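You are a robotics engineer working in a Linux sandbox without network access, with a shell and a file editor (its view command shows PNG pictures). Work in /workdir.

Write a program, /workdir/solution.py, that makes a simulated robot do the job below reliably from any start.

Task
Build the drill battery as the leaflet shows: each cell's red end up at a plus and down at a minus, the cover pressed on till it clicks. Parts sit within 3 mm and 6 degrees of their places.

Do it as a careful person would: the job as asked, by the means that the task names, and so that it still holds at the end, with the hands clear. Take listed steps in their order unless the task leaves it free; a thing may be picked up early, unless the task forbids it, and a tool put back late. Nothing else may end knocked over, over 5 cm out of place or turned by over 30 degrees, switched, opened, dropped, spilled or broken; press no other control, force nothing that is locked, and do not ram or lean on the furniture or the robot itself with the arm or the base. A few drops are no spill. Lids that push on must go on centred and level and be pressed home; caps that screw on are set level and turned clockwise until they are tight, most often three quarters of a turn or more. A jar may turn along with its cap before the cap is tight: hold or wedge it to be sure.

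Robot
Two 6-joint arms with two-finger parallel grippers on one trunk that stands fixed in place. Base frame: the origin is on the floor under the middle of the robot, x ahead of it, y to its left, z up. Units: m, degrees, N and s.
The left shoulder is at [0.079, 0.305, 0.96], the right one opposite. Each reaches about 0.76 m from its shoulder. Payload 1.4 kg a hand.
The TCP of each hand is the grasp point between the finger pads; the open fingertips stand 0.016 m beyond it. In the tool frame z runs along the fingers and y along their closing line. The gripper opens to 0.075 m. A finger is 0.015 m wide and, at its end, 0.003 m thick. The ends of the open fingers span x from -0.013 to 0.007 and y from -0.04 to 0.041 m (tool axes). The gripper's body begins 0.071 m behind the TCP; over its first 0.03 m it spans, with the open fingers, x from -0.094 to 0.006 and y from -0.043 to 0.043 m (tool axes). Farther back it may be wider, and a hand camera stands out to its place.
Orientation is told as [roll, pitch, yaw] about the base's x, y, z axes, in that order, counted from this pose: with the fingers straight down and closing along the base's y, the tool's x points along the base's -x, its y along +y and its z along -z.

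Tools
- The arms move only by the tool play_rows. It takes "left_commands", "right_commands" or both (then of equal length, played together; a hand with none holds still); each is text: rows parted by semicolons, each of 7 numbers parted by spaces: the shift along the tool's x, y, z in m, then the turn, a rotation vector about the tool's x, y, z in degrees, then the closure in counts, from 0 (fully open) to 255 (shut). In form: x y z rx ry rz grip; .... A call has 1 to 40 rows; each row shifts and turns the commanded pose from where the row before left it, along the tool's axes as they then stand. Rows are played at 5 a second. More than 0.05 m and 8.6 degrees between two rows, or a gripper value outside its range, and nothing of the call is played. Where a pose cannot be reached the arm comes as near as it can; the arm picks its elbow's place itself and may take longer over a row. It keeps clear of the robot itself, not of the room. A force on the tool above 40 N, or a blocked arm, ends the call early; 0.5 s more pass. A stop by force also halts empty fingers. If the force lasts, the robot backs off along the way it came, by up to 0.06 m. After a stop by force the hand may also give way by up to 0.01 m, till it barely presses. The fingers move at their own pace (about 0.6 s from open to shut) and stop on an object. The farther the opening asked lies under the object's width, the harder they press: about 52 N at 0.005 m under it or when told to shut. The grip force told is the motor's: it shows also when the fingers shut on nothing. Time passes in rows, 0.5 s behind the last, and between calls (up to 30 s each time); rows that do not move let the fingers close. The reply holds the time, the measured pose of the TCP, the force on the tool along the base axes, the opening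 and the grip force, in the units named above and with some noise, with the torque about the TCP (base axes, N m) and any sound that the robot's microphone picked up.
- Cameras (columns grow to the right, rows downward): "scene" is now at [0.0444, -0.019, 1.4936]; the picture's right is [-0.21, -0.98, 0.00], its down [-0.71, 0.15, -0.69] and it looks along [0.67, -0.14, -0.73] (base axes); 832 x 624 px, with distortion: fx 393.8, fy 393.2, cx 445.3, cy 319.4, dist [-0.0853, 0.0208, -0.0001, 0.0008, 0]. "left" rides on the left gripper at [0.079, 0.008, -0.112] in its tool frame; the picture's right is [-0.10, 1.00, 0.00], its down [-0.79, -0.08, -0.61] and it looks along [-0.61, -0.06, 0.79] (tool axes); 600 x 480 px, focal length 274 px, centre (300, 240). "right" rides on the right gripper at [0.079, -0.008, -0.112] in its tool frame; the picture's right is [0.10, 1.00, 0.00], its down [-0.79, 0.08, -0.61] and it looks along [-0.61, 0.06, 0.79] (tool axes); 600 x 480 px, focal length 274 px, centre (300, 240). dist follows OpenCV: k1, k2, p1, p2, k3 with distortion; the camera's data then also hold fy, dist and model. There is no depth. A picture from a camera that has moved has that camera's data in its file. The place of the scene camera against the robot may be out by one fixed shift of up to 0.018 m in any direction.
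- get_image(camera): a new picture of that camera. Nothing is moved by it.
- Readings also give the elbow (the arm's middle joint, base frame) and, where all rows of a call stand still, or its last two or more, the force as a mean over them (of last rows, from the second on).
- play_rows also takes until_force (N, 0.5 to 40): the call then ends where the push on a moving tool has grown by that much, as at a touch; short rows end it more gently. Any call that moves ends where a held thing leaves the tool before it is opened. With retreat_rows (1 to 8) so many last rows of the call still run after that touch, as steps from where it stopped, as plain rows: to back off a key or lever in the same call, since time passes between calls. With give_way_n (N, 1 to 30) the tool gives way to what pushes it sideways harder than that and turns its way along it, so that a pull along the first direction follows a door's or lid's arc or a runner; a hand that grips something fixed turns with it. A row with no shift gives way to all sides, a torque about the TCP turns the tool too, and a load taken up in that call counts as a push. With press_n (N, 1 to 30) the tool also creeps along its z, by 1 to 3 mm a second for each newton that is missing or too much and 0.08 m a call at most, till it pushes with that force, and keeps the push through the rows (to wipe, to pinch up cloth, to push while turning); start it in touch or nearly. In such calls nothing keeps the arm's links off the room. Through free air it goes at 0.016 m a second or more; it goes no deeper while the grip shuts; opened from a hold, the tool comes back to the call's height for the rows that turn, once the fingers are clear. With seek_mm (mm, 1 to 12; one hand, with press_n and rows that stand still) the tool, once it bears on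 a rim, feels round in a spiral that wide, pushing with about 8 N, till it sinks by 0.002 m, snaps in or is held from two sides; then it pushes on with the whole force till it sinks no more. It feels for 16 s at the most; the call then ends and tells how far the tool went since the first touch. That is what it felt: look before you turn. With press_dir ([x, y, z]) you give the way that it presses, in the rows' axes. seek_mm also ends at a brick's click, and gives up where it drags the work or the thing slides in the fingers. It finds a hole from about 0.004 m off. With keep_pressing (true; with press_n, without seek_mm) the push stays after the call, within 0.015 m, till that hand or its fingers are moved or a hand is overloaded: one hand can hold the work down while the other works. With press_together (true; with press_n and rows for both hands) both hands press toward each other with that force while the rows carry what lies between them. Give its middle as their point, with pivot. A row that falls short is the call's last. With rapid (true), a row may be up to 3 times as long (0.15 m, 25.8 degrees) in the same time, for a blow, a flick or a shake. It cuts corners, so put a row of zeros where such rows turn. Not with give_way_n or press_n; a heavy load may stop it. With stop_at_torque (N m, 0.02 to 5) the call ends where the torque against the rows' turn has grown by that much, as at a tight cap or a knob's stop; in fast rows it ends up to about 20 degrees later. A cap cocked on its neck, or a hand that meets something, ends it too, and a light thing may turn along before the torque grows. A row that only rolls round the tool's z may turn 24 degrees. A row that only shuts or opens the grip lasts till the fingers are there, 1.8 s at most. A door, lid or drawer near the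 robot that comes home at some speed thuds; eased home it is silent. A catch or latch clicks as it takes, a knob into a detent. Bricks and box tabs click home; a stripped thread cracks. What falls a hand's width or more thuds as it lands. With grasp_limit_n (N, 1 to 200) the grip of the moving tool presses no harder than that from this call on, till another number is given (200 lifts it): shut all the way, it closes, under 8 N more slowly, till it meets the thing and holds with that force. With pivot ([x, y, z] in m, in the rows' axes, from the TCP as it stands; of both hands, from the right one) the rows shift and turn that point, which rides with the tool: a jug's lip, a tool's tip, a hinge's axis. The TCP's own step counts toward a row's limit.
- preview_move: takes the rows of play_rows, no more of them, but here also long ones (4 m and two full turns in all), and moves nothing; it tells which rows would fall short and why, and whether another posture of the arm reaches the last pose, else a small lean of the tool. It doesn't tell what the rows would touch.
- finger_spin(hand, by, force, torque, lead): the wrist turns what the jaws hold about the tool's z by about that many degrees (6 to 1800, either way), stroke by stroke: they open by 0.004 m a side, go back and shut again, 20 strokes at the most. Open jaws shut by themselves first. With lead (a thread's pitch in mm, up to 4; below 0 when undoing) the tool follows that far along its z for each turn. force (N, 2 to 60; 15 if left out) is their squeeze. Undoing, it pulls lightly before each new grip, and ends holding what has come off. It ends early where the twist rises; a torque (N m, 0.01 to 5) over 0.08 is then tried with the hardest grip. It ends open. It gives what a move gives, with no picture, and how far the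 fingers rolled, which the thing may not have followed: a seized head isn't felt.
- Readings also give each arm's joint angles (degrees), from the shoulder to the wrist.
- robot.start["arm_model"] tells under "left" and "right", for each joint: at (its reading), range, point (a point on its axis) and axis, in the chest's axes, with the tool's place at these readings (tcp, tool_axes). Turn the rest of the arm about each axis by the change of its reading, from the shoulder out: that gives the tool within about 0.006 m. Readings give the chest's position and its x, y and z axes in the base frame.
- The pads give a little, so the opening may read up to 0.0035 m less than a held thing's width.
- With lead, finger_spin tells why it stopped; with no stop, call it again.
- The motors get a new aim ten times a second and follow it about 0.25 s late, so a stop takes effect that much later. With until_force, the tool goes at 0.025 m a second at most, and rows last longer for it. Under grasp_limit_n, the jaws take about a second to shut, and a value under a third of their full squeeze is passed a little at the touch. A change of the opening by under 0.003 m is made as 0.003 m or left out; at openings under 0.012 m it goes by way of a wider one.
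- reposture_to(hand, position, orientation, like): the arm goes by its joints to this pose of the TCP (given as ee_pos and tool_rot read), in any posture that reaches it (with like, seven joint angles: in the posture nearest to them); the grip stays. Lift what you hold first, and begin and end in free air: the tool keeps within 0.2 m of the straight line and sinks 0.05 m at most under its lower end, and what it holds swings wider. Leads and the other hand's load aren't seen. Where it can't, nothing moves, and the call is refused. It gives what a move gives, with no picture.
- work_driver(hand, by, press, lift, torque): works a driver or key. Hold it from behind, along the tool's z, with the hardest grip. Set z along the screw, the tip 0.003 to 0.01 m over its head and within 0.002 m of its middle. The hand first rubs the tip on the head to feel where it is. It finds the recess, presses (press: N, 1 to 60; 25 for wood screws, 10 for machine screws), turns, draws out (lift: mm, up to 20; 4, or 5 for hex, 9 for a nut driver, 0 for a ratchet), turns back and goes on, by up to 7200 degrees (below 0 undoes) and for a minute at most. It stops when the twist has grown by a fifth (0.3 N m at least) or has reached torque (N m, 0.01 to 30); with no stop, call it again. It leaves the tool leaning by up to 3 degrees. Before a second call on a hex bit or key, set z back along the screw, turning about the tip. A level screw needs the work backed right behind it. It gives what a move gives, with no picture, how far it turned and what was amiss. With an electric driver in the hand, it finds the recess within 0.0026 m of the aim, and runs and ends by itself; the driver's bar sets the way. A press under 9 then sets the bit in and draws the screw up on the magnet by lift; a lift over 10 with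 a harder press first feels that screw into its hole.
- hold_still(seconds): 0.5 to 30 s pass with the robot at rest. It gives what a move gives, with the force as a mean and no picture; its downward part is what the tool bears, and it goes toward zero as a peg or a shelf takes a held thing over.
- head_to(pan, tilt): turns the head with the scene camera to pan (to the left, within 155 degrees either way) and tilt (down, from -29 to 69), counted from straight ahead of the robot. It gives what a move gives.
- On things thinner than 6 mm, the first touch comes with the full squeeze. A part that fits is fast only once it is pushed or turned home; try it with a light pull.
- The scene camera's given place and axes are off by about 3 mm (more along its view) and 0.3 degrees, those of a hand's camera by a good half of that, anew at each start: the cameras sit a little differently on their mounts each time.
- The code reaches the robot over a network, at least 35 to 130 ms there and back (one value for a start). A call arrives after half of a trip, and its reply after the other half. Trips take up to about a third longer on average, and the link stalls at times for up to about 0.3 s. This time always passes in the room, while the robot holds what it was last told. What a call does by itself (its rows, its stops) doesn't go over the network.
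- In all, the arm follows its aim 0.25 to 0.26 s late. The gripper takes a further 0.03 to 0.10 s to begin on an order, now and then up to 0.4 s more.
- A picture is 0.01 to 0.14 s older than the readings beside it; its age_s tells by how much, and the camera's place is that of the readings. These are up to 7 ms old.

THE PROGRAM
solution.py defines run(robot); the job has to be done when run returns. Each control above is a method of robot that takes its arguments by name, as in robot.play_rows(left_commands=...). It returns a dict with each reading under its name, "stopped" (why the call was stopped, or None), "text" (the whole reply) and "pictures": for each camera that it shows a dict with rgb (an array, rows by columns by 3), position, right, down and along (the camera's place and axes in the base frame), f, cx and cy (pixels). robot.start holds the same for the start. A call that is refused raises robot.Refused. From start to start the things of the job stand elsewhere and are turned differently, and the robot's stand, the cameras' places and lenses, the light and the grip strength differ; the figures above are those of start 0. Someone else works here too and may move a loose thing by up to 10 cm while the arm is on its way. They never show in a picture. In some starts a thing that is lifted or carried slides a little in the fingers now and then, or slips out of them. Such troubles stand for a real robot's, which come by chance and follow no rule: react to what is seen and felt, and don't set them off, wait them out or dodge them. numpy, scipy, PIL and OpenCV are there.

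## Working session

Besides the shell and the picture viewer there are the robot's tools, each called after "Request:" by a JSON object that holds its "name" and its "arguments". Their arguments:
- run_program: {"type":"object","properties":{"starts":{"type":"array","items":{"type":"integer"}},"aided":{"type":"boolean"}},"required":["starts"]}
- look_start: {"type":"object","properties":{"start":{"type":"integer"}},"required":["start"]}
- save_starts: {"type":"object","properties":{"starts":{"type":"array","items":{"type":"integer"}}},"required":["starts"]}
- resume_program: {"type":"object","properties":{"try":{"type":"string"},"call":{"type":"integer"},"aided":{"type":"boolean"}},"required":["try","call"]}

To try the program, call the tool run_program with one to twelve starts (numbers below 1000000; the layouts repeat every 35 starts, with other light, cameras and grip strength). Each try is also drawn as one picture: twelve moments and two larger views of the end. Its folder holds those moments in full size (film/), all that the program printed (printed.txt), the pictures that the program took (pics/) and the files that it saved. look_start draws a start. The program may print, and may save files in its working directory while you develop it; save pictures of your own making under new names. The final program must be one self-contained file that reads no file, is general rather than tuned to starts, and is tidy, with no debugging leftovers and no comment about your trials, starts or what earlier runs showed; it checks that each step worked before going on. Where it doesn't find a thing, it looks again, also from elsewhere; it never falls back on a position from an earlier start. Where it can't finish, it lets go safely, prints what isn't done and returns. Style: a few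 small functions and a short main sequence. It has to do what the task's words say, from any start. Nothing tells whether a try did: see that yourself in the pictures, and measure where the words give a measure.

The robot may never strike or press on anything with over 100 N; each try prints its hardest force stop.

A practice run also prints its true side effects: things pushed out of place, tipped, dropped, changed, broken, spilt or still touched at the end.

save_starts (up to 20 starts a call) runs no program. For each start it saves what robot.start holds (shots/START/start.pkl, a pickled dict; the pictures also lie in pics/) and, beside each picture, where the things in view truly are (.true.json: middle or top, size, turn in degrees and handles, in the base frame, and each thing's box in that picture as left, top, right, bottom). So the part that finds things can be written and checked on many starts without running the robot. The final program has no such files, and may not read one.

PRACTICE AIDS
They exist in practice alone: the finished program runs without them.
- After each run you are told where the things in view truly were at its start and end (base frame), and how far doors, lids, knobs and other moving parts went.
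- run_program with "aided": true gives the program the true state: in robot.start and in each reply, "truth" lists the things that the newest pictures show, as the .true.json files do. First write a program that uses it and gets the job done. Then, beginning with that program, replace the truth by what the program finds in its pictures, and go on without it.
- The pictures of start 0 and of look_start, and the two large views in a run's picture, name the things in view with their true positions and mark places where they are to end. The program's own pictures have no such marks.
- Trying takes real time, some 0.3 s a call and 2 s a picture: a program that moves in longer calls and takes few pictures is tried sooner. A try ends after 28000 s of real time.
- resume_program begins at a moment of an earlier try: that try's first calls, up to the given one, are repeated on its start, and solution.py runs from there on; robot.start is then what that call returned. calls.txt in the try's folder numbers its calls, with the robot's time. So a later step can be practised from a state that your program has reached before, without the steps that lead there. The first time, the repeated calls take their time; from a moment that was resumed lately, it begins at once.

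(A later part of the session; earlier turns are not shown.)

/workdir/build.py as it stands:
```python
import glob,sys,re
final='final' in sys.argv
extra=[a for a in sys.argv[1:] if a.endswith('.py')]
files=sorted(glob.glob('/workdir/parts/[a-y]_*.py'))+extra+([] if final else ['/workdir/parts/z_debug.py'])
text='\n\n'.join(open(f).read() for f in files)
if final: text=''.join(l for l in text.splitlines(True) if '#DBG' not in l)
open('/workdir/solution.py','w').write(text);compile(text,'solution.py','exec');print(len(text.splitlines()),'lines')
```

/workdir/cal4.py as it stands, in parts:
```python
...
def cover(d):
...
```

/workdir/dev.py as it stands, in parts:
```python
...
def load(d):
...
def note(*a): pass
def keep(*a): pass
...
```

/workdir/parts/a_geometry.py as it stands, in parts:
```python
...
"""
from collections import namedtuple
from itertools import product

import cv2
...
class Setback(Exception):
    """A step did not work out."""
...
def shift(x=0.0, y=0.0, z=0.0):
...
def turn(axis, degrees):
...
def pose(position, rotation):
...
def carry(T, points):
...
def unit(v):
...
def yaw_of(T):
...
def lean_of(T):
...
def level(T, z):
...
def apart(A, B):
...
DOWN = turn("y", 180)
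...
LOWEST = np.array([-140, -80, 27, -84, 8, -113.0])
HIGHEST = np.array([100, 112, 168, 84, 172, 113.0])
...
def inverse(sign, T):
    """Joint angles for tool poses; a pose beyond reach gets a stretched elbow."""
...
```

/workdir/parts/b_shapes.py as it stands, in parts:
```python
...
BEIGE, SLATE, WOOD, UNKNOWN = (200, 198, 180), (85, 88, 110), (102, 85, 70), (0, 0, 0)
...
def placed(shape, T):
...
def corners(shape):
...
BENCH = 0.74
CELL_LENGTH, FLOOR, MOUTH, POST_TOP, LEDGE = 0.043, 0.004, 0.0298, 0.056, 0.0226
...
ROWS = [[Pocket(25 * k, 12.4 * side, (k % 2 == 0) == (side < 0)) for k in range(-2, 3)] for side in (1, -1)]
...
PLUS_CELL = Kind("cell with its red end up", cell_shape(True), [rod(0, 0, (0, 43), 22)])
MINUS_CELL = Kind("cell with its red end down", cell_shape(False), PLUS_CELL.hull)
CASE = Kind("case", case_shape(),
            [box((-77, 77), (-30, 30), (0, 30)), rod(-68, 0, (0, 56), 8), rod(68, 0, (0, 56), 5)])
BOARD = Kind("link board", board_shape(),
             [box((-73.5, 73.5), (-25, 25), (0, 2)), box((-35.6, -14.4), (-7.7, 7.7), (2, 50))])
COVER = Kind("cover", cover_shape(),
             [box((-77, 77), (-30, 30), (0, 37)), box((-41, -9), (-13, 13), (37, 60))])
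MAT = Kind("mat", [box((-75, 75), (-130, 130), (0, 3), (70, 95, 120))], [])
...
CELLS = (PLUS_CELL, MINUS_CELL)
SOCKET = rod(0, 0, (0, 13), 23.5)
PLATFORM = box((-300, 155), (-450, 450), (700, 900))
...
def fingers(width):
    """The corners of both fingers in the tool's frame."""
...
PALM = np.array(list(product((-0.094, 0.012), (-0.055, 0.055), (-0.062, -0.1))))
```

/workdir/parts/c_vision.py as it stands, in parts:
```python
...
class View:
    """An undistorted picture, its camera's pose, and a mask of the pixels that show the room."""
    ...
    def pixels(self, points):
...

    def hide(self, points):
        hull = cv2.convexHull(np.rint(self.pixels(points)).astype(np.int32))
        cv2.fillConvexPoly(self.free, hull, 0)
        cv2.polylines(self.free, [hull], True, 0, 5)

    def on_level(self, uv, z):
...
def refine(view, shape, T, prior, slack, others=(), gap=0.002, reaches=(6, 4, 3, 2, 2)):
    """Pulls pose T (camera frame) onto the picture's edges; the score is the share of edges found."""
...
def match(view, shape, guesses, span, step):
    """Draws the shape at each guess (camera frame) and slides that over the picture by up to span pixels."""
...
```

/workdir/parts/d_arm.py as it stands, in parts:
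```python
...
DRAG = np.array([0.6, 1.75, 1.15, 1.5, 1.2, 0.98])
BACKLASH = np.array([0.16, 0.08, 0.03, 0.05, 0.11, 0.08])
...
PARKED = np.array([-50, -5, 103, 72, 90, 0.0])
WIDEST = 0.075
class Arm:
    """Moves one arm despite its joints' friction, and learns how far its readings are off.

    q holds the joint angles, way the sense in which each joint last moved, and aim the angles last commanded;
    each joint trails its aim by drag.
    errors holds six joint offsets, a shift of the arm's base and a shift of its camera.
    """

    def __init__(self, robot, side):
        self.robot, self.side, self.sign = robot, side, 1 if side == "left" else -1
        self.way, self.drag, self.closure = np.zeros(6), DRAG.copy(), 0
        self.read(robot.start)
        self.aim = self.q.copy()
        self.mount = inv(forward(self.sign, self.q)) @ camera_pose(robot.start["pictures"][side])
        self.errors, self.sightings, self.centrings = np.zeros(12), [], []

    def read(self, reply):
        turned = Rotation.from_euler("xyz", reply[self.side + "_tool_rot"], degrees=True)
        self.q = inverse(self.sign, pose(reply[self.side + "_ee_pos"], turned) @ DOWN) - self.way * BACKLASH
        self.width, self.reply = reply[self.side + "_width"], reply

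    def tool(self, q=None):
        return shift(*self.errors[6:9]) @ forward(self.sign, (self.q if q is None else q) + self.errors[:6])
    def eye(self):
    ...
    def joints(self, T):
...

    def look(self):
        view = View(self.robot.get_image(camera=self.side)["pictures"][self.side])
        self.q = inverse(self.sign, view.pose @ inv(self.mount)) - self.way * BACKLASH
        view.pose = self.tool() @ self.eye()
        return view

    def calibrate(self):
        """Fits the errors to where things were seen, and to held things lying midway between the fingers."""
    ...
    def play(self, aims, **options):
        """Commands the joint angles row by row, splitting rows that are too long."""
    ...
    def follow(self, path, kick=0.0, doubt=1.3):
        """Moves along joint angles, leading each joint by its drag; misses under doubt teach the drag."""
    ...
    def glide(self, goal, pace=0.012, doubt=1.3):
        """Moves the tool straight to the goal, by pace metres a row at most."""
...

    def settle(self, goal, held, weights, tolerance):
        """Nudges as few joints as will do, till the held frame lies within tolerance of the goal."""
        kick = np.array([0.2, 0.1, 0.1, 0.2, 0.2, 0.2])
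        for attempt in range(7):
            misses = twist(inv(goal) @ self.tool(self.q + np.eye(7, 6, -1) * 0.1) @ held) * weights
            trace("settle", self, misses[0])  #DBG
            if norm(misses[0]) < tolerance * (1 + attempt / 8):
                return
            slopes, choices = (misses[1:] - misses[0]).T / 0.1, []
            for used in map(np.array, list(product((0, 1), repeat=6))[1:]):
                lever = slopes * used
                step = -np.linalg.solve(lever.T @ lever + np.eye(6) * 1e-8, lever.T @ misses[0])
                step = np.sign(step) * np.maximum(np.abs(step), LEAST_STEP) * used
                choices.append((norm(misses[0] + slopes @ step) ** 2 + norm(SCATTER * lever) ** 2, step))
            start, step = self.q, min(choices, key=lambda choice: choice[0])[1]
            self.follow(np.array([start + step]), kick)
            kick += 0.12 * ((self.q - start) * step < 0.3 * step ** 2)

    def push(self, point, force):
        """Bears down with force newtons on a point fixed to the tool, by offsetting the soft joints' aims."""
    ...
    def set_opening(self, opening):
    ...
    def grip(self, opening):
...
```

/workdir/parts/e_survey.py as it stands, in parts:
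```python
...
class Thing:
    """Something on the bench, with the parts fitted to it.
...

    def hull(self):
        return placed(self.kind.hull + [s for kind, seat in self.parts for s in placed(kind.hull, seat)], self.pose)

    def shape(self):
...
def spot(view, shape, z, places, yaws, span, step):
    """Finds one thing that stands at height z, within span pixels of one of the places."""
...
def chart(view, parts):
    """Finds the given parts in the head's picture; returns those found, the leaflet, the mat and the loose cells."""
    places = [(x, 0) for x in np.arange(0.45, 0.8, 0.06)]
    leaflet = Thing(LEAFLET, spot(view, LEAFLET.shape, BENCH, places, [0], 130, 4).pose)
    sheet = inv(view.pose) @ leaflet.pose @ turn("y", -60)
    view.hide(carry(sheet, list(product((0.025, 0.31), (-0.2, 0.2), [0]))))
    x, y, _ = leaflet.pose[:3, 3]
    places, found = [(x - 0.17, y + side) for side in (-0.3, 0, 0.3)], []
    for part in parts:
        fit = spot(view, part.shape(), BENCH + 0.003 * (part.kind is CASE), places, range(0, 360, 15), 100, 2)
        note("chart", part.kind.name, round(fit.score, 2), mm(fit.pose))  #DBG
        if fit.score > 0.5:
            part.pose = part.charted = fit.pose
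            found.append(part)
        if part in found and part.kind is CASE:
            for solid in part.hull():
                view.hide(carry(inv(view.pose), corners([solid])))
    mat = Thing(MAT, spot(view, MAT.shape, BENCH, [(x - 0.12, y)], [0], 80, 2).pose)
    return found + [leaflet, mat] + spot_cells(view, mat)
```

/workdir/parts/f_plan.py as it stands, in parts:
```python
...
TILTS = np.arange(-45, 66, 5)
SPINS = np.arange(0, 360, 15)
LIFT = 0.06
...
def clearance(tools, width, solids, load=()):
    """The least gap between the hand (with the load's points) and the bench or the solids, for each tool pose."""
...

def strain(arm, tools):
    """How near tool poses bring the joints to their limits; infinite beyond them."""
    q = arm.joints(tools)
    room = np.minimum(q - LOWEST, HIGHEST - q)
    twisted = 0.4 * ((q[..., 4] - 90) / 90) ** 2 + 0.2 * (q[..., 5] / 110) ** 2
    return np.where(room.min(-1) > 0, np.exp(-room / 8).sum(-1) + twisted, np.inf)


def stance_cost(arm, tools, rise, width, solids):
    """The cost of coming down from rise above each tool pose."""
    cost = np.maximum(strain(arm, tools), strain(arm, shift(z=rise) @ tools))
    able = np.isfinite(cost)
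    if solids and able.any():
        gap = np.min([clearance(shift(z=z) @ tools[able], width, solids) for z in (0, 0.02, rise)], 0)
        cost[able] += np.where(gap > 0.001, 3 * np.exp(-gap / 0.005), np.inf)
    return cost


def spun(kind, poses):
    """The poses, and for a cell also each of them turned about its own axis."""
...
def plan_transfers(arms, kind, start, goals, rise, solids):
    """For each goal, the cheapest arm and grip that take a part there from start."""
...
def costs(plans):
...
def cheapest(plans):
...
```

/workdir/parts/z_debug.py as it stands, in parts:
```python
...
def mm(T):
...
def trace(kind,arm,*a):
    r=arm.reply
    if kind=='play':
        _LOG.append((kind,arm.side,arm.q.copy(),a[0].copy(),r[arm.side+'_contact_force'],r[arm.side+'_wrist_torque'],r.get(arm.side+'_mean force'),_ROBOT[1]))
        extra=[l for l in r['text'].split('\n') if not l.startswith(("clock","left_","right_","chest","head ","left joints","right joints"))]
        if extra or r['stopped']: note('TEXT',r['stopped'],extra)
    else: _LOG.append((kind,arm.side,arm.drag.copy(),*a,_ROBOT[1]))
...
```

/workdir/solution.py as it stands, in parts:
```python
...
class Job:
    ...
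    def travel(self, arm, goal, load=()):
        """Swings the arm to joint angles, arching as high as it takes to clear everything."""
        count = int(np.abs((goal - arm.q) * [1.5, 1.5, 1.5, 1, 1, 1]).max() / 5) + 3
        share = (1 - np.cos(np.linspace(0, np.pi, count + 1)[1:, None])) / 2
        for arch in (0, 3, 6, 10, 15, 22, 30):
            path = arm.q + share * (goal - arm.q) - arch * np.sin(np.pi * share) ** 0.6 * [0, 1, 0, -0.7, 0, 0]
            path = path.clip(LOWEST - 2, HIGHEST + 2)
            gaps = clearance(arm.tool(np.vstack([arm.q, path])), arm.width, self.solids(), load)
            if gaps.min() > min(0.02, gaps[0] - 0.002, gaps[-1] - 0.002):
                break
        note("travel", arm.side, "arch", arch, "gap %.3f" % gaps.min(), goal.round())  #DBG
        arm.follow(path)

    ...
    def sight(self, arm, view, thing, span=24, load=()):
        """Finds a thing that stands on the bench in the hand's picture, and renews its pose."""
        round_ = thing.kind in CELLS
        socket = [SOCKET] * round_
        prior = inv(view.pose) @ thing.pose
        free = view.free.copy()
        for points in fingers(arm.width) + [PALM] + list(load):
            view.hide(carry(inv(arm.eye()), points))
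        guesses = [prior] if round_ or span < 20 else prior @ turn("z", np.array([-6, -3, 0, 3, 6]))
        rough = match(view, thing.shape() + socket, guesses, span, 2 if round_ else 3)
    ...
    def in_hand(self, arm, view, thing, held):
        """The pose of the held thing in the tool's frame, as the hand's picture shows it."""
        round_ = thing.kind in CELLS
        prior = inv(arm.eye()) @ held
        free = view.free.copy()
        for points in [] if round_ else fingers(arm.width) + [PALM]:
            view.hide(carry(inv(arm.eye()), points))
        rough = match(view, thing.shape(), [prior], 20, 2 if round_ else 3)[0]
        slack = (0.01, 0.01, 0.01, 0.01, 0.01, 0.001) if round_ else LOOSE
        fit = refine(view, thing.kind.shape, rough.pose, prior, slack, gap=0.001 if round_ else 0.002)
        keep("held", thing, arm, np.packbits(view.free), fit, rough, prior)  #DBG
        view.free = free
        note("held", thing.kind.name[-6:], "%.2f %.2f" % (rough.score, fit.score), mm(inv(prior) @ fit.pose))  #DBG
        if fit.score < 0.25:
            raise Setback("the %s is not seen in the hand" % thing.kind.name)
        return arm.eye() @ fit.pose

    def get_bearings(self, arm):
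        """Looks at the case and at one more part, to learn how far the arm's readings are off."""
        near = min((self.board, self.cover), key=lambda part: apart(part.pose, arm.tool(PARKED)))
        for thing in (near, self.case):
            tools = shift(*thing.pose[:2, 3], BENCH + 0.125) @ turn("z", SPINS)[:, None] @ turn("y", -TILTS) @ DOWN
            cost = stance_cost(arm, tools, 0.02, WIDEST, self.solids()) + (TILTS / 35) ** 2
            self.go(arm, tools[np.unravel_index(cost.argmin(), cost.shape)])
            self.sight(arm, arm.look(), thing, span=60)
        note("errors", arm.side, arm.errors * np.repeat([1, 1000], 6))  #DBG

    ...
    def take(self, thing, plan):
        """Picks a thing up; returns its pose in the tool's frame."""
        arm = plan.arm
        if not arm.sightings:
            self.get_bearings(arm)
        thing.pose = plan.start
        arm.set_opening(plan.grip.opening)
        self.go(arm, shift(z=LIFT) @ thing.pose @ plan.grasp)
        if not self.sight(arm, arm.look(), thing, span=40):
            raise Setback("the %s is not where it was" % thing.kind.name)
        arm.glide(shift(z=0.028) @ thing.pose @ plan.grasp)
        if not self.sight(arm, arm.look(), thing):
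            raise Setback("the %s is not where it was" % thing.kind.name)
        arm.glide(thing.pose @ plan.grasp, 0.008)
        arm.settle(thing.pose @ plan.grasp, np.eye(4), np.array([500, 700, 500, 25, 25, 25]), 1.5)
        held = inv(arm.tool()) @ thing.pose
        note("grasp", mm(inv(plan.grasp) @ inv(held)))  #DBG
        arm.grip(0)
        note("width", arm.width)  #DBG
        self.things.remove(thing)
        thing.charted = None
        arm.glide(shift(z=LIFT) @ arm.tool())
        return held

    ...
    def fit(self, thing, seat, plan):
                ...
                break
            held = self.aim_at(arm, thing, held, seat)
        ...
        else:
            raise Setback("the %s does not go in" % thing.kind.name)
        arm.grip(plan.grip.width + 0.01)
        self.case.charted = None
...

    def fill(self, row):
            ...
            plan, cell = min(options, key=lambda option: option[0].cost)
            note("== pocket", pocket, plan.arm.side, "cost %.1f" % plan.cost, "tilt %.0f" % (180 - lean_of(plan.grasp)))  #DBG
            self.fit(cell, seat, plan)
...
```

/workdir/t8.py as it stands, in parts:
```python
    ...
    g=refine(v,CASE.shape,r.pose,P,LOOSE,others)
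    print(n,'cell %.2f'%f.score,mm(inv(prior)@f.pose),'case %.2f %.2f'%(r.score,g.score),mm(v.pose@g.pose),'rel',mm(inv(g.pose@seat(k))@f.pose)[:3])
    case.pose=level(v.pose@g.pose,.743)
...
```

```bash
cd /workdir && cp parts/g_job.py old/g_job_v1.py && python - <<'EOF'
import re
p='parts/d_arm.py';s=open(p).read()
s=s.replace('''    errors holds six joint offsets, a shift of the arm's base and a shift of its camera.
    """''','''    errors holds six joint offsets, a shift of the arm's base and a shift of its camera.
    load is the thing in the fingers, and held its pose in the tool's frame.
    """''')
s=s.replace('''        self.way, self.drag, self.closure = np.zeros(6), DRAG.copy(), 0
''','''        self.way, self.drag, self.closure = np.zeros(6), DRAG.copy(), 0
        self.load, self.held, self.heard = None, None, ""
''')
s=s.replace('''        self.width, self.reply = reply[self.side + "_width"], reply
''','''        self.width, self.reply = reply[self.side + "_width"], reply
        self.heard += reply["text"]
''')
s=s.replace('''    def look(self):
        view = View(self.robot.get_image(camera=self.side)["pictures"][self.side])
        self.q = inverse(self.sign, view.pose @ inv(self.mount)) - self.way * BACKLASH
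        view.pose = self.tool() @ self.eye()
        return view
''','''    def cargo(self):
        """The corners of each solid of the load, in the tool's frame."""
        return [corners([solid]) for solid in self.load.hull(self.held)] if self.load else []

    def look(self):
        view = View(self.robot.get_image(camera=self.side)["pictures"][self.side])
        self.q = inverse(self.sign, view.pose @ inv(self.mount)) - self.way * BACKLASH
        view.pose = self.tool() @ self.eye()
        return view
''')
s=s.replace('''    def settle(self, goal, held, weights, tolerance):
        """Nudges as few joints as will do, till the held frame lies within tolerance of the goal."""
''','''    def rise(self, height):
        self.glide(shift(z=height) @ self.tool(), doubt=0)

    def settle(self, goal, held, weights, tolerance):
        """Nudges as few joints as will do, till the held frame lies near the goal; returns how many nudges it took."""
''')
s=s.replace('''            if norm(misses[0]) < tolerance * (1 + attempt / 8):
                return
''','''            if norm(misses[0]) < tolerance * (1 + attempt / 8):
                break
''')
s=s.replace('''            kick += 0.12 * ((self.q - start) * step < 0.3 * step ** 2)
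''','''            kick += 0.12 * ((self.q - start) * step < 0.3 * step ** 2)
        return attempt
''')
open(p,'w').write(s)

p='parts/c_vision.py';s=open(p).read()
s=s.replace('''    def hide(self, points):
        hull = cv2.convexHull(np.rint(self.pixels(points)).astype(np.int32))
        cv2.fillConvexPoly(self.free, hull, 0)
        cv2.polylines(self.free, [hull], True, 0, 5)
''','''    def without(self, T, clouds):
        """The same view, with the hull of each cloud of points (at pose T in the base frame) masked out."""
        view = copy(self)
        view.free = self.free.copy()
        for points in clouds:
            hull = cv2.convexHull(np.rint(self.pixels(carry(inv(self.pose) @ T, points))).astype(np.int32))
            cv2.fillConvexPoly(view.free, hull, 0)
            cv2.polylines(view.free, [hull], True, 0, 5)
        return view
''')
open(p,'w').write(s)

p='parts/a_geometry.py';s=open(p).read()
s=s.replace("from collections import namedtuple\n","from collections import namedtuple\nfrom copy import copy\n")
open(p,'w').write(s)

p='parts/e_survey.py';s=open(p).read()
s=s.replace('''    def hull(self):
        return placed(self.kind.hull + [s for kind, seat in self.parts for s in placed(kind.hull, seat)], self.pose)
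''','''    def hull(self, T):
        return placed(self.kind.hull + [solid for kind, seat in self.parts for solid in placed(kind.hull, seat)], T)
''')
s=s.replace('''    sheet = inv(view.pose) @ leaflet.pose @ turn("y", -60)
    view.hide(carry(sheet, list(product((0.025, 0.31), (-0.2, 0.2), [0]))))
''','''    view = view.without(leaflet.pose @ turn("y", -60), [list(product((0.025, 0.31), (-0.2, 0.2), [0]))])
''')
s=s.replace('''            for solid in part.hull():
                view.hide(carry(inv(view.pose), corners([solid])))
''','''            view = view.without(part.pose, [corners([solid]) for solid in part.hull(np.eye(4))])
''')
open(p,'w').write(s)

p='parts/f_plan.py';s=open(p).read()
s=s.replace('''def strain(arm, tools):
    """How near tool poses bring the joints to their limits; infinite beyond them."""
    q = arm.joints(tools)
    room = np.minimum(q - LOWEST, HIGHEST - q)
''','''def strain(arm, tools, slack):
    """How near tool poses bring the joints to their limits; infinite beyond them."""
    q = arm.joints(tools)
    room = np.minimum(q - LOWEST, HIGHEST - q) + slack
''')
s=s.replace('''def stance_cost(arm, tools, rise, width, solids):
    """The cost of coming down from rise above each tool pose."""
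    cost = np.maximum(strain(arm, tools), strain(arm, shift(z=rise) @ tools))
''','''def stance_cost(arm, tools, rise, width, solids, slack=0):
    """The cost of coming down from rise above each tool pose; slack forgives so many degrees and millimetres."""
    cost = np.maximum(strain(arm, tools, slack), strain(arm, shift(z=rise) @ tools, slack))
''')
s=s.replace('''for z in (0, 0.02, rise)], 0)
''','''for z in (0, 0.02, rise)], 0) + slack / 1000
''')
open(p,'w').write(s)
EOF
cat > parts/g_job.py <<'EOF'
# ---------------------------------------------------------------- the job

Fitting = namedtuple("Fitting", "gates weights")
CELL_FITTING = Fitting((0.07, 0.049, 0.0295, 0.016), np.array([1000, 1000, 350, 25, 25, 2]))
FITTINGS = {
    BOARD.name: Fitting((0.045, 0.022, 0.012, -0.002), np.array([1000, 1000, 350, 20, 40, 68])),
    COVER.name: Fitting((0.09, 0.044, 0.031, 0.012, 0.0), np.array([800, 800, 300, 30, 40, 55])),
}
BOARD_SEAT, COVER_SEAT = shift(z=FLOOR + CELL_LENGTH), shift(z=LEDGE)
LOOSE = (0.02, 0.02, 0.02, 0.1, 0.1, 0.1)
GRASP_WEIGHTS = np.array([500, 700, 500, 25, 25, 25])


def seat_of(pocket):
    return shift(pocket.x / 1000, pocket.y / 1000, FLOOR)


def unknown(solids, T):
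    return [solid._replace(colour=UNKNOWN) for solid in placed(solids, T)]


class Job:
    def __init__(self, robot):
        self.robot = robot
        self.arms = [Arm(robot, side) for side in ("left", "right")]
        self.case, self.board, self.cover = Thing(CASE), Thing(BOARD), Thing(COVER)
        self.things = []

    def solids(self, *left_out):
        return [PLATFORM] + [solid for thing in self.things if thing not in left_out for solid in thing.hull(thing.pose)]

    def loose(self, *kinds):
        return [thing for thing in self.things if thing.kind in kinds]

    # ------------------------------------------------------------ moving

    def travel(self, arm, goal):
        """Swings the arm to joint angles, arching as high as it takes to clear everything."""
        count = int(np.abs((goal - arm.q) * [1.5, 1.5, 1.5, 1, 1, 1]).max() / 5) + 3
        share = (1 - np.cos(np.linspace(0, np.pi, count + 1)[1:, None])) / 2
        for arch in (0, 3, 6, 10, 15, 22, 30):
            path = arm.q + share * (goal - arm.q) - arch * np.sin(np.pi * share) ** 0.6 * [0, 1, 0, -0.7, 0, 0]
            path = path.clip(LOWEST - 2, HIGHEST + 2)
            gaps = clearance(arm.tool(np.vstack([arm.q, path])), arm.width, self.solids(), arm.cargo())
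            if gaps.min() > min(0.02, gaps[0] - 0.002, gaps[-1] - 0.002):
                break
        note("travel", arm.side, "arch", arch, "gap %.3f" % gaps.min(), goal.round())  #DBG
        arm.follow(path, doubt=5)

    def park(self, arms):
        for arm in arms:
            if np.abs(arm.q - PARKED).max() > 8:
                self.travel(arm, PARKED)

    def go(self, arm, goal):
        self.park([other for other in self.arms if other is not arm])
        self.travel(arm, arm.joints(goal))

    # ------------------------------------------------------------ looking

    def survey(self):
        self.park(self.arms)
        self.robot.head_to(pan=0, tilt=56)
        view = View(self.robot.get_image(camera="scene")["pictures"]["scene"])
        fitted = [kind for kind, _ in self.case.parts] + [arm.load.kind for arm in self.arms if arm.load]
        self.things = chart(view, [part for part in (self.case, self.board, self.cover) if part.kind not in fitted])
        note("survey", [(t.kind.name[-6:], (t.pose[:2, 3] * 1000).round().tolist()) for t in self.things])  #DBG

    def sight(self, arm, view, thing, span=24):
        """Finds a thing that stands on the bench in the hand's picture, and renews its pose."""
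        round_ = thing.kind in CELLS
        shape, prior = thing.shape() + [SOCKET] * round_, inv(view.pose) @ thing.pose
        view = view.without(view.pose @ inv(arm.eye()), fingers(arm.width) + [PALM] + arm.cargo())
        guesses = [prior] if round_ or span < 20 else prior @ turn("z", np.array([-6, -3, 0, 3, 6]))
        rough = match(view, shape, guesses, span, 2 if round_ else 3)
        if not round_ and (not rough or rough[0].score < 0.62):
            places = [thing.pose[:2, 3] + (x, y) for x, y in product((-0.025, 0, 0.025), repeat=2)]
            found = spot(view, shape, thing.pose[2, 3], places, yaw_of(thing.pose) + np.arange(-20, 21, 10), 50, 6)
            note("wide", rough and rough[0].score, found.score, mm(inv(thing.pose) @ found.pose))  #DBG
            prior = inv(view.pose) @ found.pose
            rough = match(view, shape, [prior], 8, 3)
        if not rough:
            raise Setback("the %s is out of sight" % thing.kind.name)
        slack = (0.02, 0.02, 0.02, 0.005, 0.005, 0.001) if round_ else LOOSE
        fit = refine(view, shape, rough[0].pose, prior, slack, gap=0.001 if round_ else 0.002)
        keep("sight", thing, arm, np.packbits(view.free), fit, rough[0], prior)  #DBG
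        note("sight", thing.kind.name[-6:], "%.2f %.2f" % (rough[0].score, fit.score), mm(inv(thing.pose) @ view.pose @ fit.pose))  #DBG
        if fit.score < 0.3 or rough[0].score < 0.5:
            raise Setback("the %s is not where it was" % thing.kind.name)
        sway = 0.05 if round_ else 0.015
        known, across = (thing.pose, 1) if thing.charted is None else (thing.charted, 0.005)
        spread = [across, across, 0.004 if round_ else 0.001, sway, sway, 9 if round_ else 8 * across]
        arm.sightings.append((arm.q, fit.pose, level(known, BENCH + (0.003 if thing is self.case else 0.002 * round_)), spread))
        arm.calibrate()
        thing.pose = arm.tool() @ arm.eye() @ fit.pose
        if round_:
            top = carry(thing.pose, [(0, 0, 0.038)])[0]
            thing.pose = shift(*top) @ turn("z", yaw_of(thing.pose)) @ shift(z=-0.038)

    def in_hand(self, arm, view):
        """Finds the held thing in the hand's picture; returns its pose in the camera's frame."""
        thing, prior = arm.load, inv(arm.eye()) @ arm.held
        round_ = thing.kind in CELLS
        view = view.without(arm.tool(), [] if round_ else fingers(arm.width) + [PALM])
        rough = match(view, thing.shape(), [prior], 20, 2 if round_ else 3)[0]
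        slack = (0.01, 0.01, 0.01, 0.01, 0.01, 0.001) if round_ else LOOSE
        fit = refine(view, thing.shape(), rough.pose, prior, slack, gap=0.001 if round_ else 0.002)
        keep("held", thing, arm, np.packbits(view.free), fit, rough, prior)  #DBG
        note("held", thing.kind.name[-6:], "%.2f %.2f" % (rough.score, fit.score), mm(inv(prior) @ fit.pose))  #DBG
        if fit.score < 0.25:
            raise Setback("the %s is not seen in the hand" % thing.kind.name)
        arm.held = arm.eye() @ fit.pose
        return fit.pose

    def take_aim(self, arm):
        """Finds the held part and the case in one picture."""
        view = arm.look()
        found = self.in_hand(arm, view)
        if arm.load.kind in CELLS:
            arm.centrings.append(found @ [0, 0, 0.038, 1])
        self.sight(arm, view, self.case, 18)
        arm.held = arm.eye() @ found

    def get_bearings(self, arm):
        """Looks at the case and at one more part, to learn how far the arm's readings are off."""
        parts = sorted(self.loose(BOARD, COVER), key=lambda part: apart(part.pose, arm.tool(PARKED)))
        for thing in parts[:1] + [self.case]:
            tools = shift(*thing.pose[:2, 3], BENCH + 0.125) @ turn("z", SPINS)[:, None] @ turn("y", -TILTS) @ DOWN
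            cost = stance_cost(arm, tools, 0.02, WIDEST, self.solids()) + (TILTS / 35) ** 2
            if np.isfinite(cost.min()):
                self.go(arm, tools[np.unravel_index(cost.argmin(), cost.shape)])
                self.sight(arm, arm.look(), thing, span=60)
        note("errors", arm.side, arm.errors * np.repeat([1, 1000], 6))  #DBG

    # ------------------------------------------------------------ handling

    def take(self, thing, plan):
        """Picks a thing up."""
        arm = plan.arm
        note("== take", thing.kind.name, arm.side, "cost %.1f" % plan.cost, plan.grip, "tilt %.0f" % (180 - lean_of(plan.grasp)), mm(plan.start), mm(plan.goal))  #DBG
        if not arm.sightings:
            self.get_bearings(arm)
        if thing.kind in CELLS:
            thing.pose = plan.start
        arm.set_opening(plan.grip.opening)
        self.go(arm, shift(z=LIFT) @ thing.pose @ plan.grasp)
        self.sight(arm, arm.look(), thing, span=40)
        arm.glide(shift(z=0.028) @ thing.pose @ plan.grasp)
        self.sight(arm, arm.look(), thing)
        arm.glide(thing.pose @ plan.grasp, 0.008)
        note("reach", mm(inv(thing.pose @ plan.grasp) @ arm.tool()))  #DBG
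        if (arm.tool() - thing.pose @ plan.grasp)[2, 3] > 0.01:
            raise Setback("the fingers do not get down to the %s" % thing.kind.name)
        arm.settle(thing.pose @ plan.grasp, np.eye(4), GRASP_WEIGHTS, 1.5)
        held = inv(arm.tool()) @ thing.pose
        note("grasp", mm(inv(plan.grasp) @ inv(held)))  #DBG
        arm.grip(0)
        note("width", arm.width)  #DBG
        thing.charted = None
        if abs(arm.width - plan.grip.width) > 0.004:
            arm.grip(plan.grip.opening)
            raise Setback("the fingers missed the %s" % thing.kind.name)
        arm.load, arm.held = thing, held
        self.things.remove(thing)
        arm.rise(LIFT)
        return arm

    def best_goal(self, arm, goals, rise):
        """The goal that the arm reaches best with its load, or None."""
        cost = stance_cost(arm, goals @ inv(arm.held), rise, arm.width + 0.01, self.solids(), slack=2)
        return goals[cost.argmin()] if np.isfinite(cost.min()) else None

    def release(self, arm):
        arm.load.pose, arm.load = arm.tool() @ arm.held, None
        arm.grip(arm.width + 0.011)
        arm.rise(0.04)

    def set_down(self, arm, goal):
        self.go(arm, shift(z=LIFT) @ goal @ inv(arm.held))
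        self.in_hand(arm, arm.look())
        arm.glide(shift(z=0.012) @ goal @ inv(arm.held))
        arm.settle(shift(z=0.012) @ goal, arm.held, GRASP_WEIGHTS * 0.7, 1.5)
        arm.glide(shift(z=-0.005) @ goal @ inv(arm.held), 0.004, doubt=0)
        note("set down", mm(inv(goal) @ arm.tool() @ arm.held))  #DBG
        self.things.append(arm.load)
        self.release(arm)

    def lower(self, arm, seat):
        """Lowers the held part onto its seat gate by gate; where it catches, goes back a gate and aims anew."""
        gates, weights = FITTINGS.get(arm.load.kind.name, CELL_FITTING)
        gate, fix = 0, np.eye(4)

        def miss(height):
            return inv(self.case.pose @ seat @ shift(z=height)) @ arm.tool() @ arm.held @ fix

        self.go(arm, self.case.pose @ seat @ shift(z=gates[0]) @ inv(arm.held))
        self.take_aim(arm)
        for _ in range(len(gates) + 12):
            gate += 1
            goal = self.case.pose @ seat @ shift(z=gates[gate]) @ inv(arm.held @ fix)
            last = gate == len(gates) - 1
            arm.glide(goal, 0.004 if last else 0.008, doubt=0 if last else 1.3)
            note("gate", gate, mm(miss(0)), arm.reply[arm.side + "_contact_force"])  #DBG
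            keep("gate", gate, arm, seat, miss(0))  #DBG
            if gate and miss(gates[gate])[2, 3] > 0.006:
                if last and arm.load.kind in CELLS:
                    self.take_aim(arm)
                    high, ray = miss(MOUTH - FLOOR)[2, 3], unit((inv(arm.held) @ arm.eye())[:3, 3])
                    fix = fix @ shift(*-ray * high / max(ray[2], 0.5) * (abs(high) < 0.004))
                note("BLOCKED", mm(miss(0)), mm(fix))  #DBG
                gate -= 2
            elif last:
                return
            else:
                for look in range(3):
                    self.take_aim(arm)
                    note("aim", mm(miss(0)))  #DBG
                    tolerance = (1.0 if gate == len(gates) - 2 else 1.5) * (1 + 0.3 * look)
                    if not arm.settle(self.case.pose @ seat @ shift(z=gates[gate]), arm.held @ fix, weights, tolerance):
                        break
        raise Setback("the %s does not go in" % arm.load.kind.name)

    def press_home(self, arm):
        """Bears down on the middle of the held cover, harder each time, till it clicks."""
        for force in (10, 18, 26, 34):
            if "click" not in arm.heard:
                arm.push(carry(arm.held, [(0, 0, 0.02)])[0], force)
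                note("push", force, mm(inv(self.case.pose @ COVER_SEAT) @ arm.tool() @ arm.held), arm.reply[arm.side + "_contact_force"], arm.reply[arm.side + "_wrist_torque"])  #DBG
                self.take_aim(arm)  #DBG
                note("aim", mm(inv(self.case.pose @ COVER_SEAT) @ arm.tool() @ arm.held))  #DBG
        arm.play([arm.q, arm.q])
        if "click" not in arm.heard:
            raise Setback("the cover does not click")

    def inspect(self, arm):
        """Checks that the part fitted last sits in its place."""
        view = arm.look()
        self.sight(arm, view, self.case, 18)
        view = view.without(view.pose @ inv(arm.eye()), fingers(arm.width) + [PALM])
        (kind, seat), case = self.case.parts[-1], inv(arm.tool() @ arm.eye()) @ self.case.pose
        others = placed(self.case.shape()[:-len(kind.shape)], case)
        slack = (0.002, 0.002, 0.0001, 0.002, 0.002, 0.001) if kind in CELLS else LOOSE
        fit = refine(view, kind.shape, case @ seat, case @ seat, slack, others, 0.001 if kind in CELLS else 0.002)
        note("inspect", kind.name[-6:], "%.2f" % fit.score, mm(inv(case @ seat) @ fit.pose))  #DBG

    # ------------------------------------------------------------ the steps

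    def place_case(self):
        """Stands the case on the mat where the hands can best fit the board and the cover."""
        case, mat = self.case, self.loose(MAT)[0]
        grid = np.array([shift(x, y, 0.003) @ turn("z", SPINS) for x in (-0.04, -0.018, 0.005) for y in np.arange(-2, 3) * 0.03])
        spots = np.vstack([[case.pose], mat.pose @ grid.reshape(-1, 4, 4)])
        feet = carry(inv(mat.pose) @ spots, list(product((-0.055, 0.055), (-0.015, 0.015), [0])))
        on_mat = (np.abs(feet[..., :2]) < (0.075, 0.13)).all((1, 2))
        spots = np.vstack([[case.pose], spots[1:][on_mat[1:]]])
        moves = plan_transfers(self.arms, CASE, case.pose, spots, LIFT, self.solids(case))
        cost = np.r_[1.5 * (not on_mat[0]), 1 + 0.5 * costs(moves[1:])]
        for part, seat in ((self.board, BOARD_SEAT), (self.cover, COVER_SEAT)):
            rise, solids = FITTINGS[part.kind.name].gates[0], self.solids(part, case, *self.loose(*CELLS))
            cost += costs(plan_transfers(self.arms, part.kind, part.pose, spots @ seat, rise, solids)).clip(0, 20)
        if cost.argmin():
            plan = moves[cost.argmin()]
            self.set_down(self.take(case, plan), plan.goal)
            self.survey()

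    def fit(self, kind, seat):
        """Fetches a part of the kind and seats it in the case."""
        gates = FITTINGS.get(kind.name, CELL_FITTING).gates
        goals, rise = spun(kind, self.case.pose @ seat @ shift(z=gates[-1])), gates[0] - gates[-1]
        options = [(cheapest(plan_transfers(self.arms, kind, thing.pose, goals, rise, self.solids(thing))), thing)
                   for thing in self.loose(kind)]
        plan, thing = min(options, key=lambda option: option[0].cost)
        seat = seat @ turn("z", yaw_of(inv(self.case.pose @ seat) @ plan.goal))
        arm = self.take(thing, plan)
        arm.heard, self.case.charted = "", None
        self.lower(arm, seat)
        if kind is COVER:
            self.press_home(arm)
        self.release(arm)
        self.case.parts.append((kind, seat))
        self.inspect(arm)


def run(robot):
    job = Job(robot)
    job.survey()
    job.place_case()
    for pocket in ROWS[0] + ROWS[1]:
        job.fit(PLUS_CELL if pocket.plus else MINUS_CELL, seat_of(pocket))
    job.fit(BOARD, BOARD_SEAT)
    job.fit(COVER, COVER_SEAT)
    job.park(job.arms)
EOF
python build.py && grep -n "hide(\|\.hull()" parts/*.py; cat runs/011_start8/calls.txt | sed -n 270,290p | cut -c1-150
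```

```text
1053 lines
270 391.8 s play_rows
271 392.9 s play_rows
272 393.9 s play_rows
273 395.0 s play_rows
274 396.0 s play_rows
275 396.1 s get_image
276 397.9 s play_rows
277 398.9 s play_rows
278 400.6 s play_rows
279 400.7 s get_image
280 408.1 s play_rows
281 415.8 s play_rows
282 415.9 s get_image
283 417.5 s play_rows
284 417.6 s get_image
285 419.4 s play_rows
286 420.4 s play_rows
287 422.4 s play_rows
288 425.3 s play_rows
289 425.4 s get_image
```

Request:
{"name": "run_program", "arguments": {"starts": [8,5,2,18], "aided": true}}

```text
start 8: the program crashed; ended at 398 s after 249 calls; force stops 0; side effects: bp cell3 is still touched; picture: runs/014_start8/film.png
truly, at the start (base frame, m): battery case middle [0.447, -0.089, 0.771], turned -128.0 degrees; battery cell middle [0.35, 0.235, 0.761], turned -70.0 degrees; battery cell middle [0.475, 0.13, 0.765], turned 90.0 degrees; battery cell middle [0.475, 0.075, 0.765], turned 90.0 degrees; battery cell middle [0.615, 0.192, 0.761], turned -98.0 degrees; battery cell middle [0.588, 0.132, 0.761], turned -177.0 degrees; battery cell middle [0.454, -0.296, 0.765], turned 89.0 degrees; battery cell middle [0.453, -0.351, 0.765], turned 89.0 degrees; battery cell middle [0.452, -0.406, 0.765], turned 89.0 degrees; battery cell middle [0.514, -0.297, 0.765], turned 89.0 degrees; battery cell middle [0.603, -0.345, 0.761], turned -71.0 degrees; link board middle [0.365, 0.084, 0.765], turned -81.0 degrees; battery cover middle [0.373, -0.357, 0.77], turned -93.0 degrees; cell block middle [0.483, -0.351, 0.748], turned -91.0 degrees; small grindstone middle [0.44, 0.625, 0.748], turned -90.0 degrees; tool rest middle [0.54, 0.642, 0.786], turned -90.0 degrees
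truly, at the end (base frame, m): battery case middle [0.467, -0.176, 0.771], turned -76.0 degrees; battery cell middle [0.443, -0.13, 0.768], turned -87.0 degrees; battery cell middle [0.461, -0.204, 0.768], turned 12.0 degrees; battery cell middle [0.449, -0.155, 0.768], turned 89.0 degrees; battery cell middle [0.466, -0.227, 0.8], turned -113.0 degrees; battery cell middle [0.455, -0.179, 0.768], turned 167.0 degrees; battery cell middle [0.491, -0.222, 0.768], turned -123.0 degrees; battery cell middle [0.473, -0.148, 0.768], turned -86.0 degrees; battery cell middle [0.479, -0.173, 0.768], turned 27.0 degrees; battery cell middle [0.467, -0.125, 0.768], turned 70.0 degrees; battery cell middle [0.486, -0.198, 0.768], turned -133.0 degrees; link board middle [0.365, 0.084, 0.765], turned -81.0 degrees; battery cover middle [0.373, -0.357, 0.77], turned -93.0 degrees; cell block middle [0.483, -0.351, 0.748], turned -91.0 degrees; leaflet middle [0.719, -0.071, 0.873], turned -90.0 degrees; punch box middle [0.28, -0.69, 0.748], turned -4.0 degrees
Traceback (most recent call last):
  File "solution.py", line 1049, in run
    try: _run(_ROBOT[0])
         ~~~~^^^^^^^^^^^
  File "solution.py", line 1007, in run
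    job.fit(PLUS_CELL if pocket.plus else MINUS_CELL, seat_of(pocket))
    ~~~~~~~^^^^^^^^^^^^^^^^^^^^^^^^^^^^^^^^^^^^^^^^^^^^^^^^^^^^^^^^^^^
  File "solution.py", line 994, in fit
    self.lower(arm, seat)
    ~~~~~~~~~~^^^^^^^^^^^
  File "solution.py", line 934, in lower
    self.take_aim(arm)
    ~~~~~~~~~~~~~^^^^^
  File "solution.py", line 836, in take_aim
    found = self.in_hand(arm, view)
  File "solution.py", line 829, in in_hand
    raise Setback("the %s is not seen in the hand" % thing.kind.name)
<run_path>.Setback: the cell with its red end up is not seen in the hand

start 5: the program crashed; ended at 443 s after 318 calls; force stops 0; side effects: bp cover is still touched; picture: runs/014_start5/film.png
truly, at the start (base frame, m): battery case middle [0.399, -0.048, 0.771], turned -69.0 degrees; battery cell middle [0.459, 0.275, 0.761], turned 66.0 degrees; battery cell middle [0.371, 0.16, 0.765], turned 91.0 degrees; battery cell middle [0.372, 0.105, 0.765], turned 91.0 degrees; battery cell middle [0.507, 0.183, 0.761], turned -108.0 degrees; battery cell middle [0.595, 0.132, 0.761], turned -128.0 degrees; battery cell middle [0.423, -0.293, 0.765], turned 81.0 degrees; battery cell middle [0.414, -0.347, 0.765], turned 81.0 degrees; battery cell middle [0.406, -0.402, 0.765], turned 81.0 degrees; battery cell middle [0.482, -0.302, 0.765], turned 81.0 degrees; battery cell middle [0.474, -0.356, 0.765], turned 81.0 degrees; link board middle [0.265, 0.15, 0.765], turned 120.0 degrees; battery cover middle [0.299, -0.314, 0.77], turned -79.0 degrees; hand crank middle [0.44, 0.561, 0.79], turned 90.0 degrees; cell block middle [0.444, -0.352, 0.748], turned -99.0 degrees; cell block middle [0.401, 0.161, 0.748], turned -89.0 degrees
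truly, at the end (base frame, m): battery case middle [0.424, -0.031, 0.826], turned -69.0 degrees; battery cell middle [0.431, -0.082, 0.821], turned -78.0 degrees; battery cell middle [0.422, -0.059, 0.822], turned 132.0 degrees; battery cell middle [0.413, -0.035, 0.822], turned 132.0 degrees; battery cell middle [0.404, -0.012, 0.822], turned 146.0 degrees; battery cell middle [0.395, 0.011, 0.822], turned 133.0 degrees; link board middle [0.419, -0.034, 0.869], turned -69.0 degrees; battery cover middle [0.422, -0.032, 0.851], turned -69.0 degrees; cell block middle [0.401, 0.161, 0.748], turned -89.0 degrees; leaflet middle [0.634, -0.115, 0.873], turned -90.0 degrees; small grindstone middle [0.34, 0.625, 0.748], turned -90.0 degrees; hand crank middle [0.44, 0.561, 0.79], turned 90.0 degrees; tool rest middle [0.44, 0.642, 0.786], turned -90.0 degrees; cell block middle [0.444, -0.351, 0.748], turned -98.0 degrees; spacer pillar middle [0.44, 0.695, 0.79], turned -90.0 degrees; peg block middle [0.44, 0.65, 0.758], turned -90.0 degrees
Traceback (most recent call last):
  File "solution.py", line 1049, in run
    try: _run(_ROBOT[0])
         ~~~~^^^^^^^^^^^
  File "solution.py", line 1009, in run
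    job.fit(COVER, COVER_SEAT)
    ~~~~~~~^^^^^^^^^^^^^^^^^^^
  File "solution.py", line 996, in fit
    self.press_home(arm)
    ~~~~~~~~~~~~~~~^^^^^
  File "solution.py", line 951, in press_home
    raise Setback("the cover does not click")
<run_path>.Setback: the cover does not click

start 2: the program crashed; ended at 248 s after 168 calls; force stops 0; side effects: bp cell8 is still touched; picture: runs/014_start2/film.png
truly, at the start (base frame, m): battery case middle [0.536, 0.049, 0.771], turned -137.0 degrees; battery cell middle [0.421, 0.313, 0.761], turned 40.0 degrees; battery cell middle [0.482, 0.23, 0.765], turned 92.0 degrees; battery cell middle [0.484, 0.175, 0.765], turned 92.0 degrees; battery cell middle [0.613, 0.296, 0.761], turned -95.0 degrees; battery cell middle [0.6, 0.205, 0.761], turned 1.0 degrees; battery cell middle [0.475, -0.205, 0.765], turned 90.0 degrees; battery cell middle [0.423, -0.265, 0.761], turned -76.0 degrees; battery cell middle [0.475, -0.315, 0.765], turned 90.0 degrees; battery cell middle [0.535, -0.205, 0.765], turned 90.0 degrees; battery cell middle [0.665, -0.292, 0.761], turned 38.0 degrees; link board middle [0.373, 0.088, 0.765], turned 99.0 degrees; battery cover middle [0.373, -0.137, 0.77], turned 120.0 degrees; punch box middle [0.28, -0.59, 0.748], turned -4.0 degrees; brown mailer left inner wall middle [0.298, -0.692, 0.741], turned to -0.0 degrees (shut 90.0, open 0.0); brown mailer left wall top middle [0.298, -0.724, 0.741], turned to -0.0 degrees (shut 90.0, open 0.0)
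truly, at the end (base frame, m): battery case middle [0.467, -0.074, 0.771], turned 104.0 degrees; battery cell middle [0.448, -0.053, 0.768], turned -36.0 degrees; battery cell middle [0.482, 0.23, 0.765], turned 92.0 degrees; battery cell middle [0.484, 0.175, 0.765], turned 92.0 degrees; battery cell middle [0.613, 0.296, 0.761], turned -95.0 degrees; battery cell middle [0.6, 0.205, 0.761], turned 1.0 degrees; battery cell middle [0.455, -0.077, 0.768], turned 179.0 degrees; battery cell middle [0.46, -0.101, 0.768], turned 29.0 degrees; battery cell middle [0.466, -0.125, 0.768], turned 52.0 degrees; battery cell middle [0.441, -0.03, 0.795], turned 163.0 degrees; battery cell middle [0.665, -0.292, 0.761], turned 38.0 degrees; link board middle [0.373, 0.088, 0.765], turned 99.0 degrees; battery cover middle [0.373, -0.137, 0.77], turned 120.0 degrees; cell block middle [0.504, -0.261, 0.748], turned -90.0 degrees; leaflet middle [0.727, -0.004, 0.873], turned -91.0 degrees; cell block middle [0.512, 0.23, 0.748], turned -88.0 degrees
truly, parts that move: brown mailer left inner wall turns from 90 (shut) to 0 (open) degrees: -0 at the start, -0 to -0 on the way, -0 at the end; brown mailer left wall top turns from 90 (shut) to 0 (open) degrees: -0 at the start, -0 to -0 on the way, -0 at the end
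Traceback (most recent call last):
  File "solution.py", line 1049, in run
    try: _run(_ROBOT[0])
         ~~~~^^^^^^^^^^^
  File "solution.py", line 1007, in run
    job.fit(PLUS_CELL if pocket.plus else MINUS_CELL, seat_of(pocket))
    ~~~~~~~^^^^^^^^^^^^^^^^^^^^^^^^^^^^^^^^^^^^^^^^^^^^^^^^^^^^^^^^^^^
  File "solution.py", line 994, in fit
    self.lower(arm, seat)
    ~~~~~~~~~~^^^^^^^^^^^
  File "solution.py", line 934, in lower
    self.take_aim(arm)
    ~~~~~~~~~~~~~^^^^^
  File "solution.py", line 836, in take_aim
    found = self.in_hand(arm, view)
  File "solution.py", line 829, in in_hand
    raise Setback("the %s is not seen in the hand" % thing.kind.name)
<run_path>.Setback: the cell with its red end down is not seen in the hand

start 18: the program crashed; ended at 290 s after 177 calls; force stops 0; side effects: none; picture: runs/014_start18/film.png
truly, at the start (base frame, m): battery case middle [0.384, -0.053, 0.771], turned -85.0 degrees; battery cell middle [0.371, 0.359, 0.761], turned 129.0 degrees; battery cell middle [0.341, 0.225, 0.765], turned 82.0 degrees; battery cell middle [0.333, 0.171, 0.765], turned 82.0 degrees; battery cell middle [0.457, 0.35, 0.761], turned -77.0 degrees; battery cell middle [0.486, 0.177, 0.761], turned 93.0 degrees; battery cell middle [0.414, -0.244, 0.765], turned 89.0 degrees; battery cell middle [0.329, -0.288, 0.761], turned -131.0 degrees; battery cell middle [0.412, -0.354, 0.765], turned 89.0 degrees; battery cell middle [0.474, -0.244, 0.765], turned 89.0 degrees; battery cell middle [0.473, -0.299, 0.765], turned 89.0 degrees; link board middle [0.256, 0.268, 0.765], turned 92.0 degrees; battery cover middle [0.271, -0.092, 0.77], turned 111.0 degrees; cell block middle [0.443, -0.299, 0.748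], turned -91.0 degrees; cell block middle [0.371, 0.221, 0.748], turned -98.0 degrees; hand crank middle [0.44, 0.661, 0.79], turned 90.0 degrees
truly, at the end (base frame, m): battery case middle [0.386, 0.044, 0.771], turned -30.0 degrees; battery cell middle [0.371, 0.067, 0.768], turned 84.0 degrees; battery cell middle [0.393, 0.055, 0.768], turned 67.0 degrees; battery cell middle [0.349, 0.08, 0.768], turned 141.0 degrees; battery cell middle [0.414, 0.042, 0.768], turned -123.0 degrees; battery cell middle [0.486, 0.177, 0.761], turned 93.0 degrees; battery cell middle [0.413, -0.243, 0.765], turned 89.0 degrees; battery cell middle [0.333, -0.232, 0.761], turned -129.0 degrees; battery cell middle [0.436, 0.03, 0.768], turned -152.0 degrees; battery cell middle [0.358, 0.045, 0.768], turned 180.0 degrees; battery cell middle [0.337, 0.058, 0.768], turned -122.0 degrees; link board middle [0.256, 0.268, 0.765], turned 92.0 degrees; battery cover middle [0.271, -0.092, 0.77], turned 111.0 degrees; cell block middle [0.442, -0.299, 0.748], turned -91.0 degrees; punch box middle [0.18, -0.59, 0.748], turned -4.0 degrees; hand crank middle [0.44, 0.661, 0.79], turned 90.0 degrees
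truly, parts that move: brown mailer left inner wall turns from 90 (shut) to 0 (open) degrees: -0 at the start, -0 to -0 on the way, -0 at the end
Traceback (most recent call last):
  File "solution.py", line 1049, in run
    try: _run(_ROBOT[0])
         ~~~~^^^^^^^^^^^
  File "solution.py", line 1007, in run
    job.fit(PLUS_CELL if pocket.plus else MINUS_CELL, seat_of(pocket))
    ~~~~~~~^^^^^^^^^^^^^^^^^^^^^^^^^^^^^^^^^^^^^^^^^^^^^^^^^^^^^^^^^^^
  File "solution.py", line 992, in fit
    arm = self.take(thing, plan)
  File "solution.py", line 867, in take
    self.sight(arm, arm.look(), thing)
    ~~~~~~~~~~^^^^^^^^^^^^^^^^^^^^^^^^
  File "solution.py", line 807, in sight
    raise Setback("the %s is not where it was" % thing.kind.name)
<run_path>.Setback: the cell with its red end up is not where it was
```

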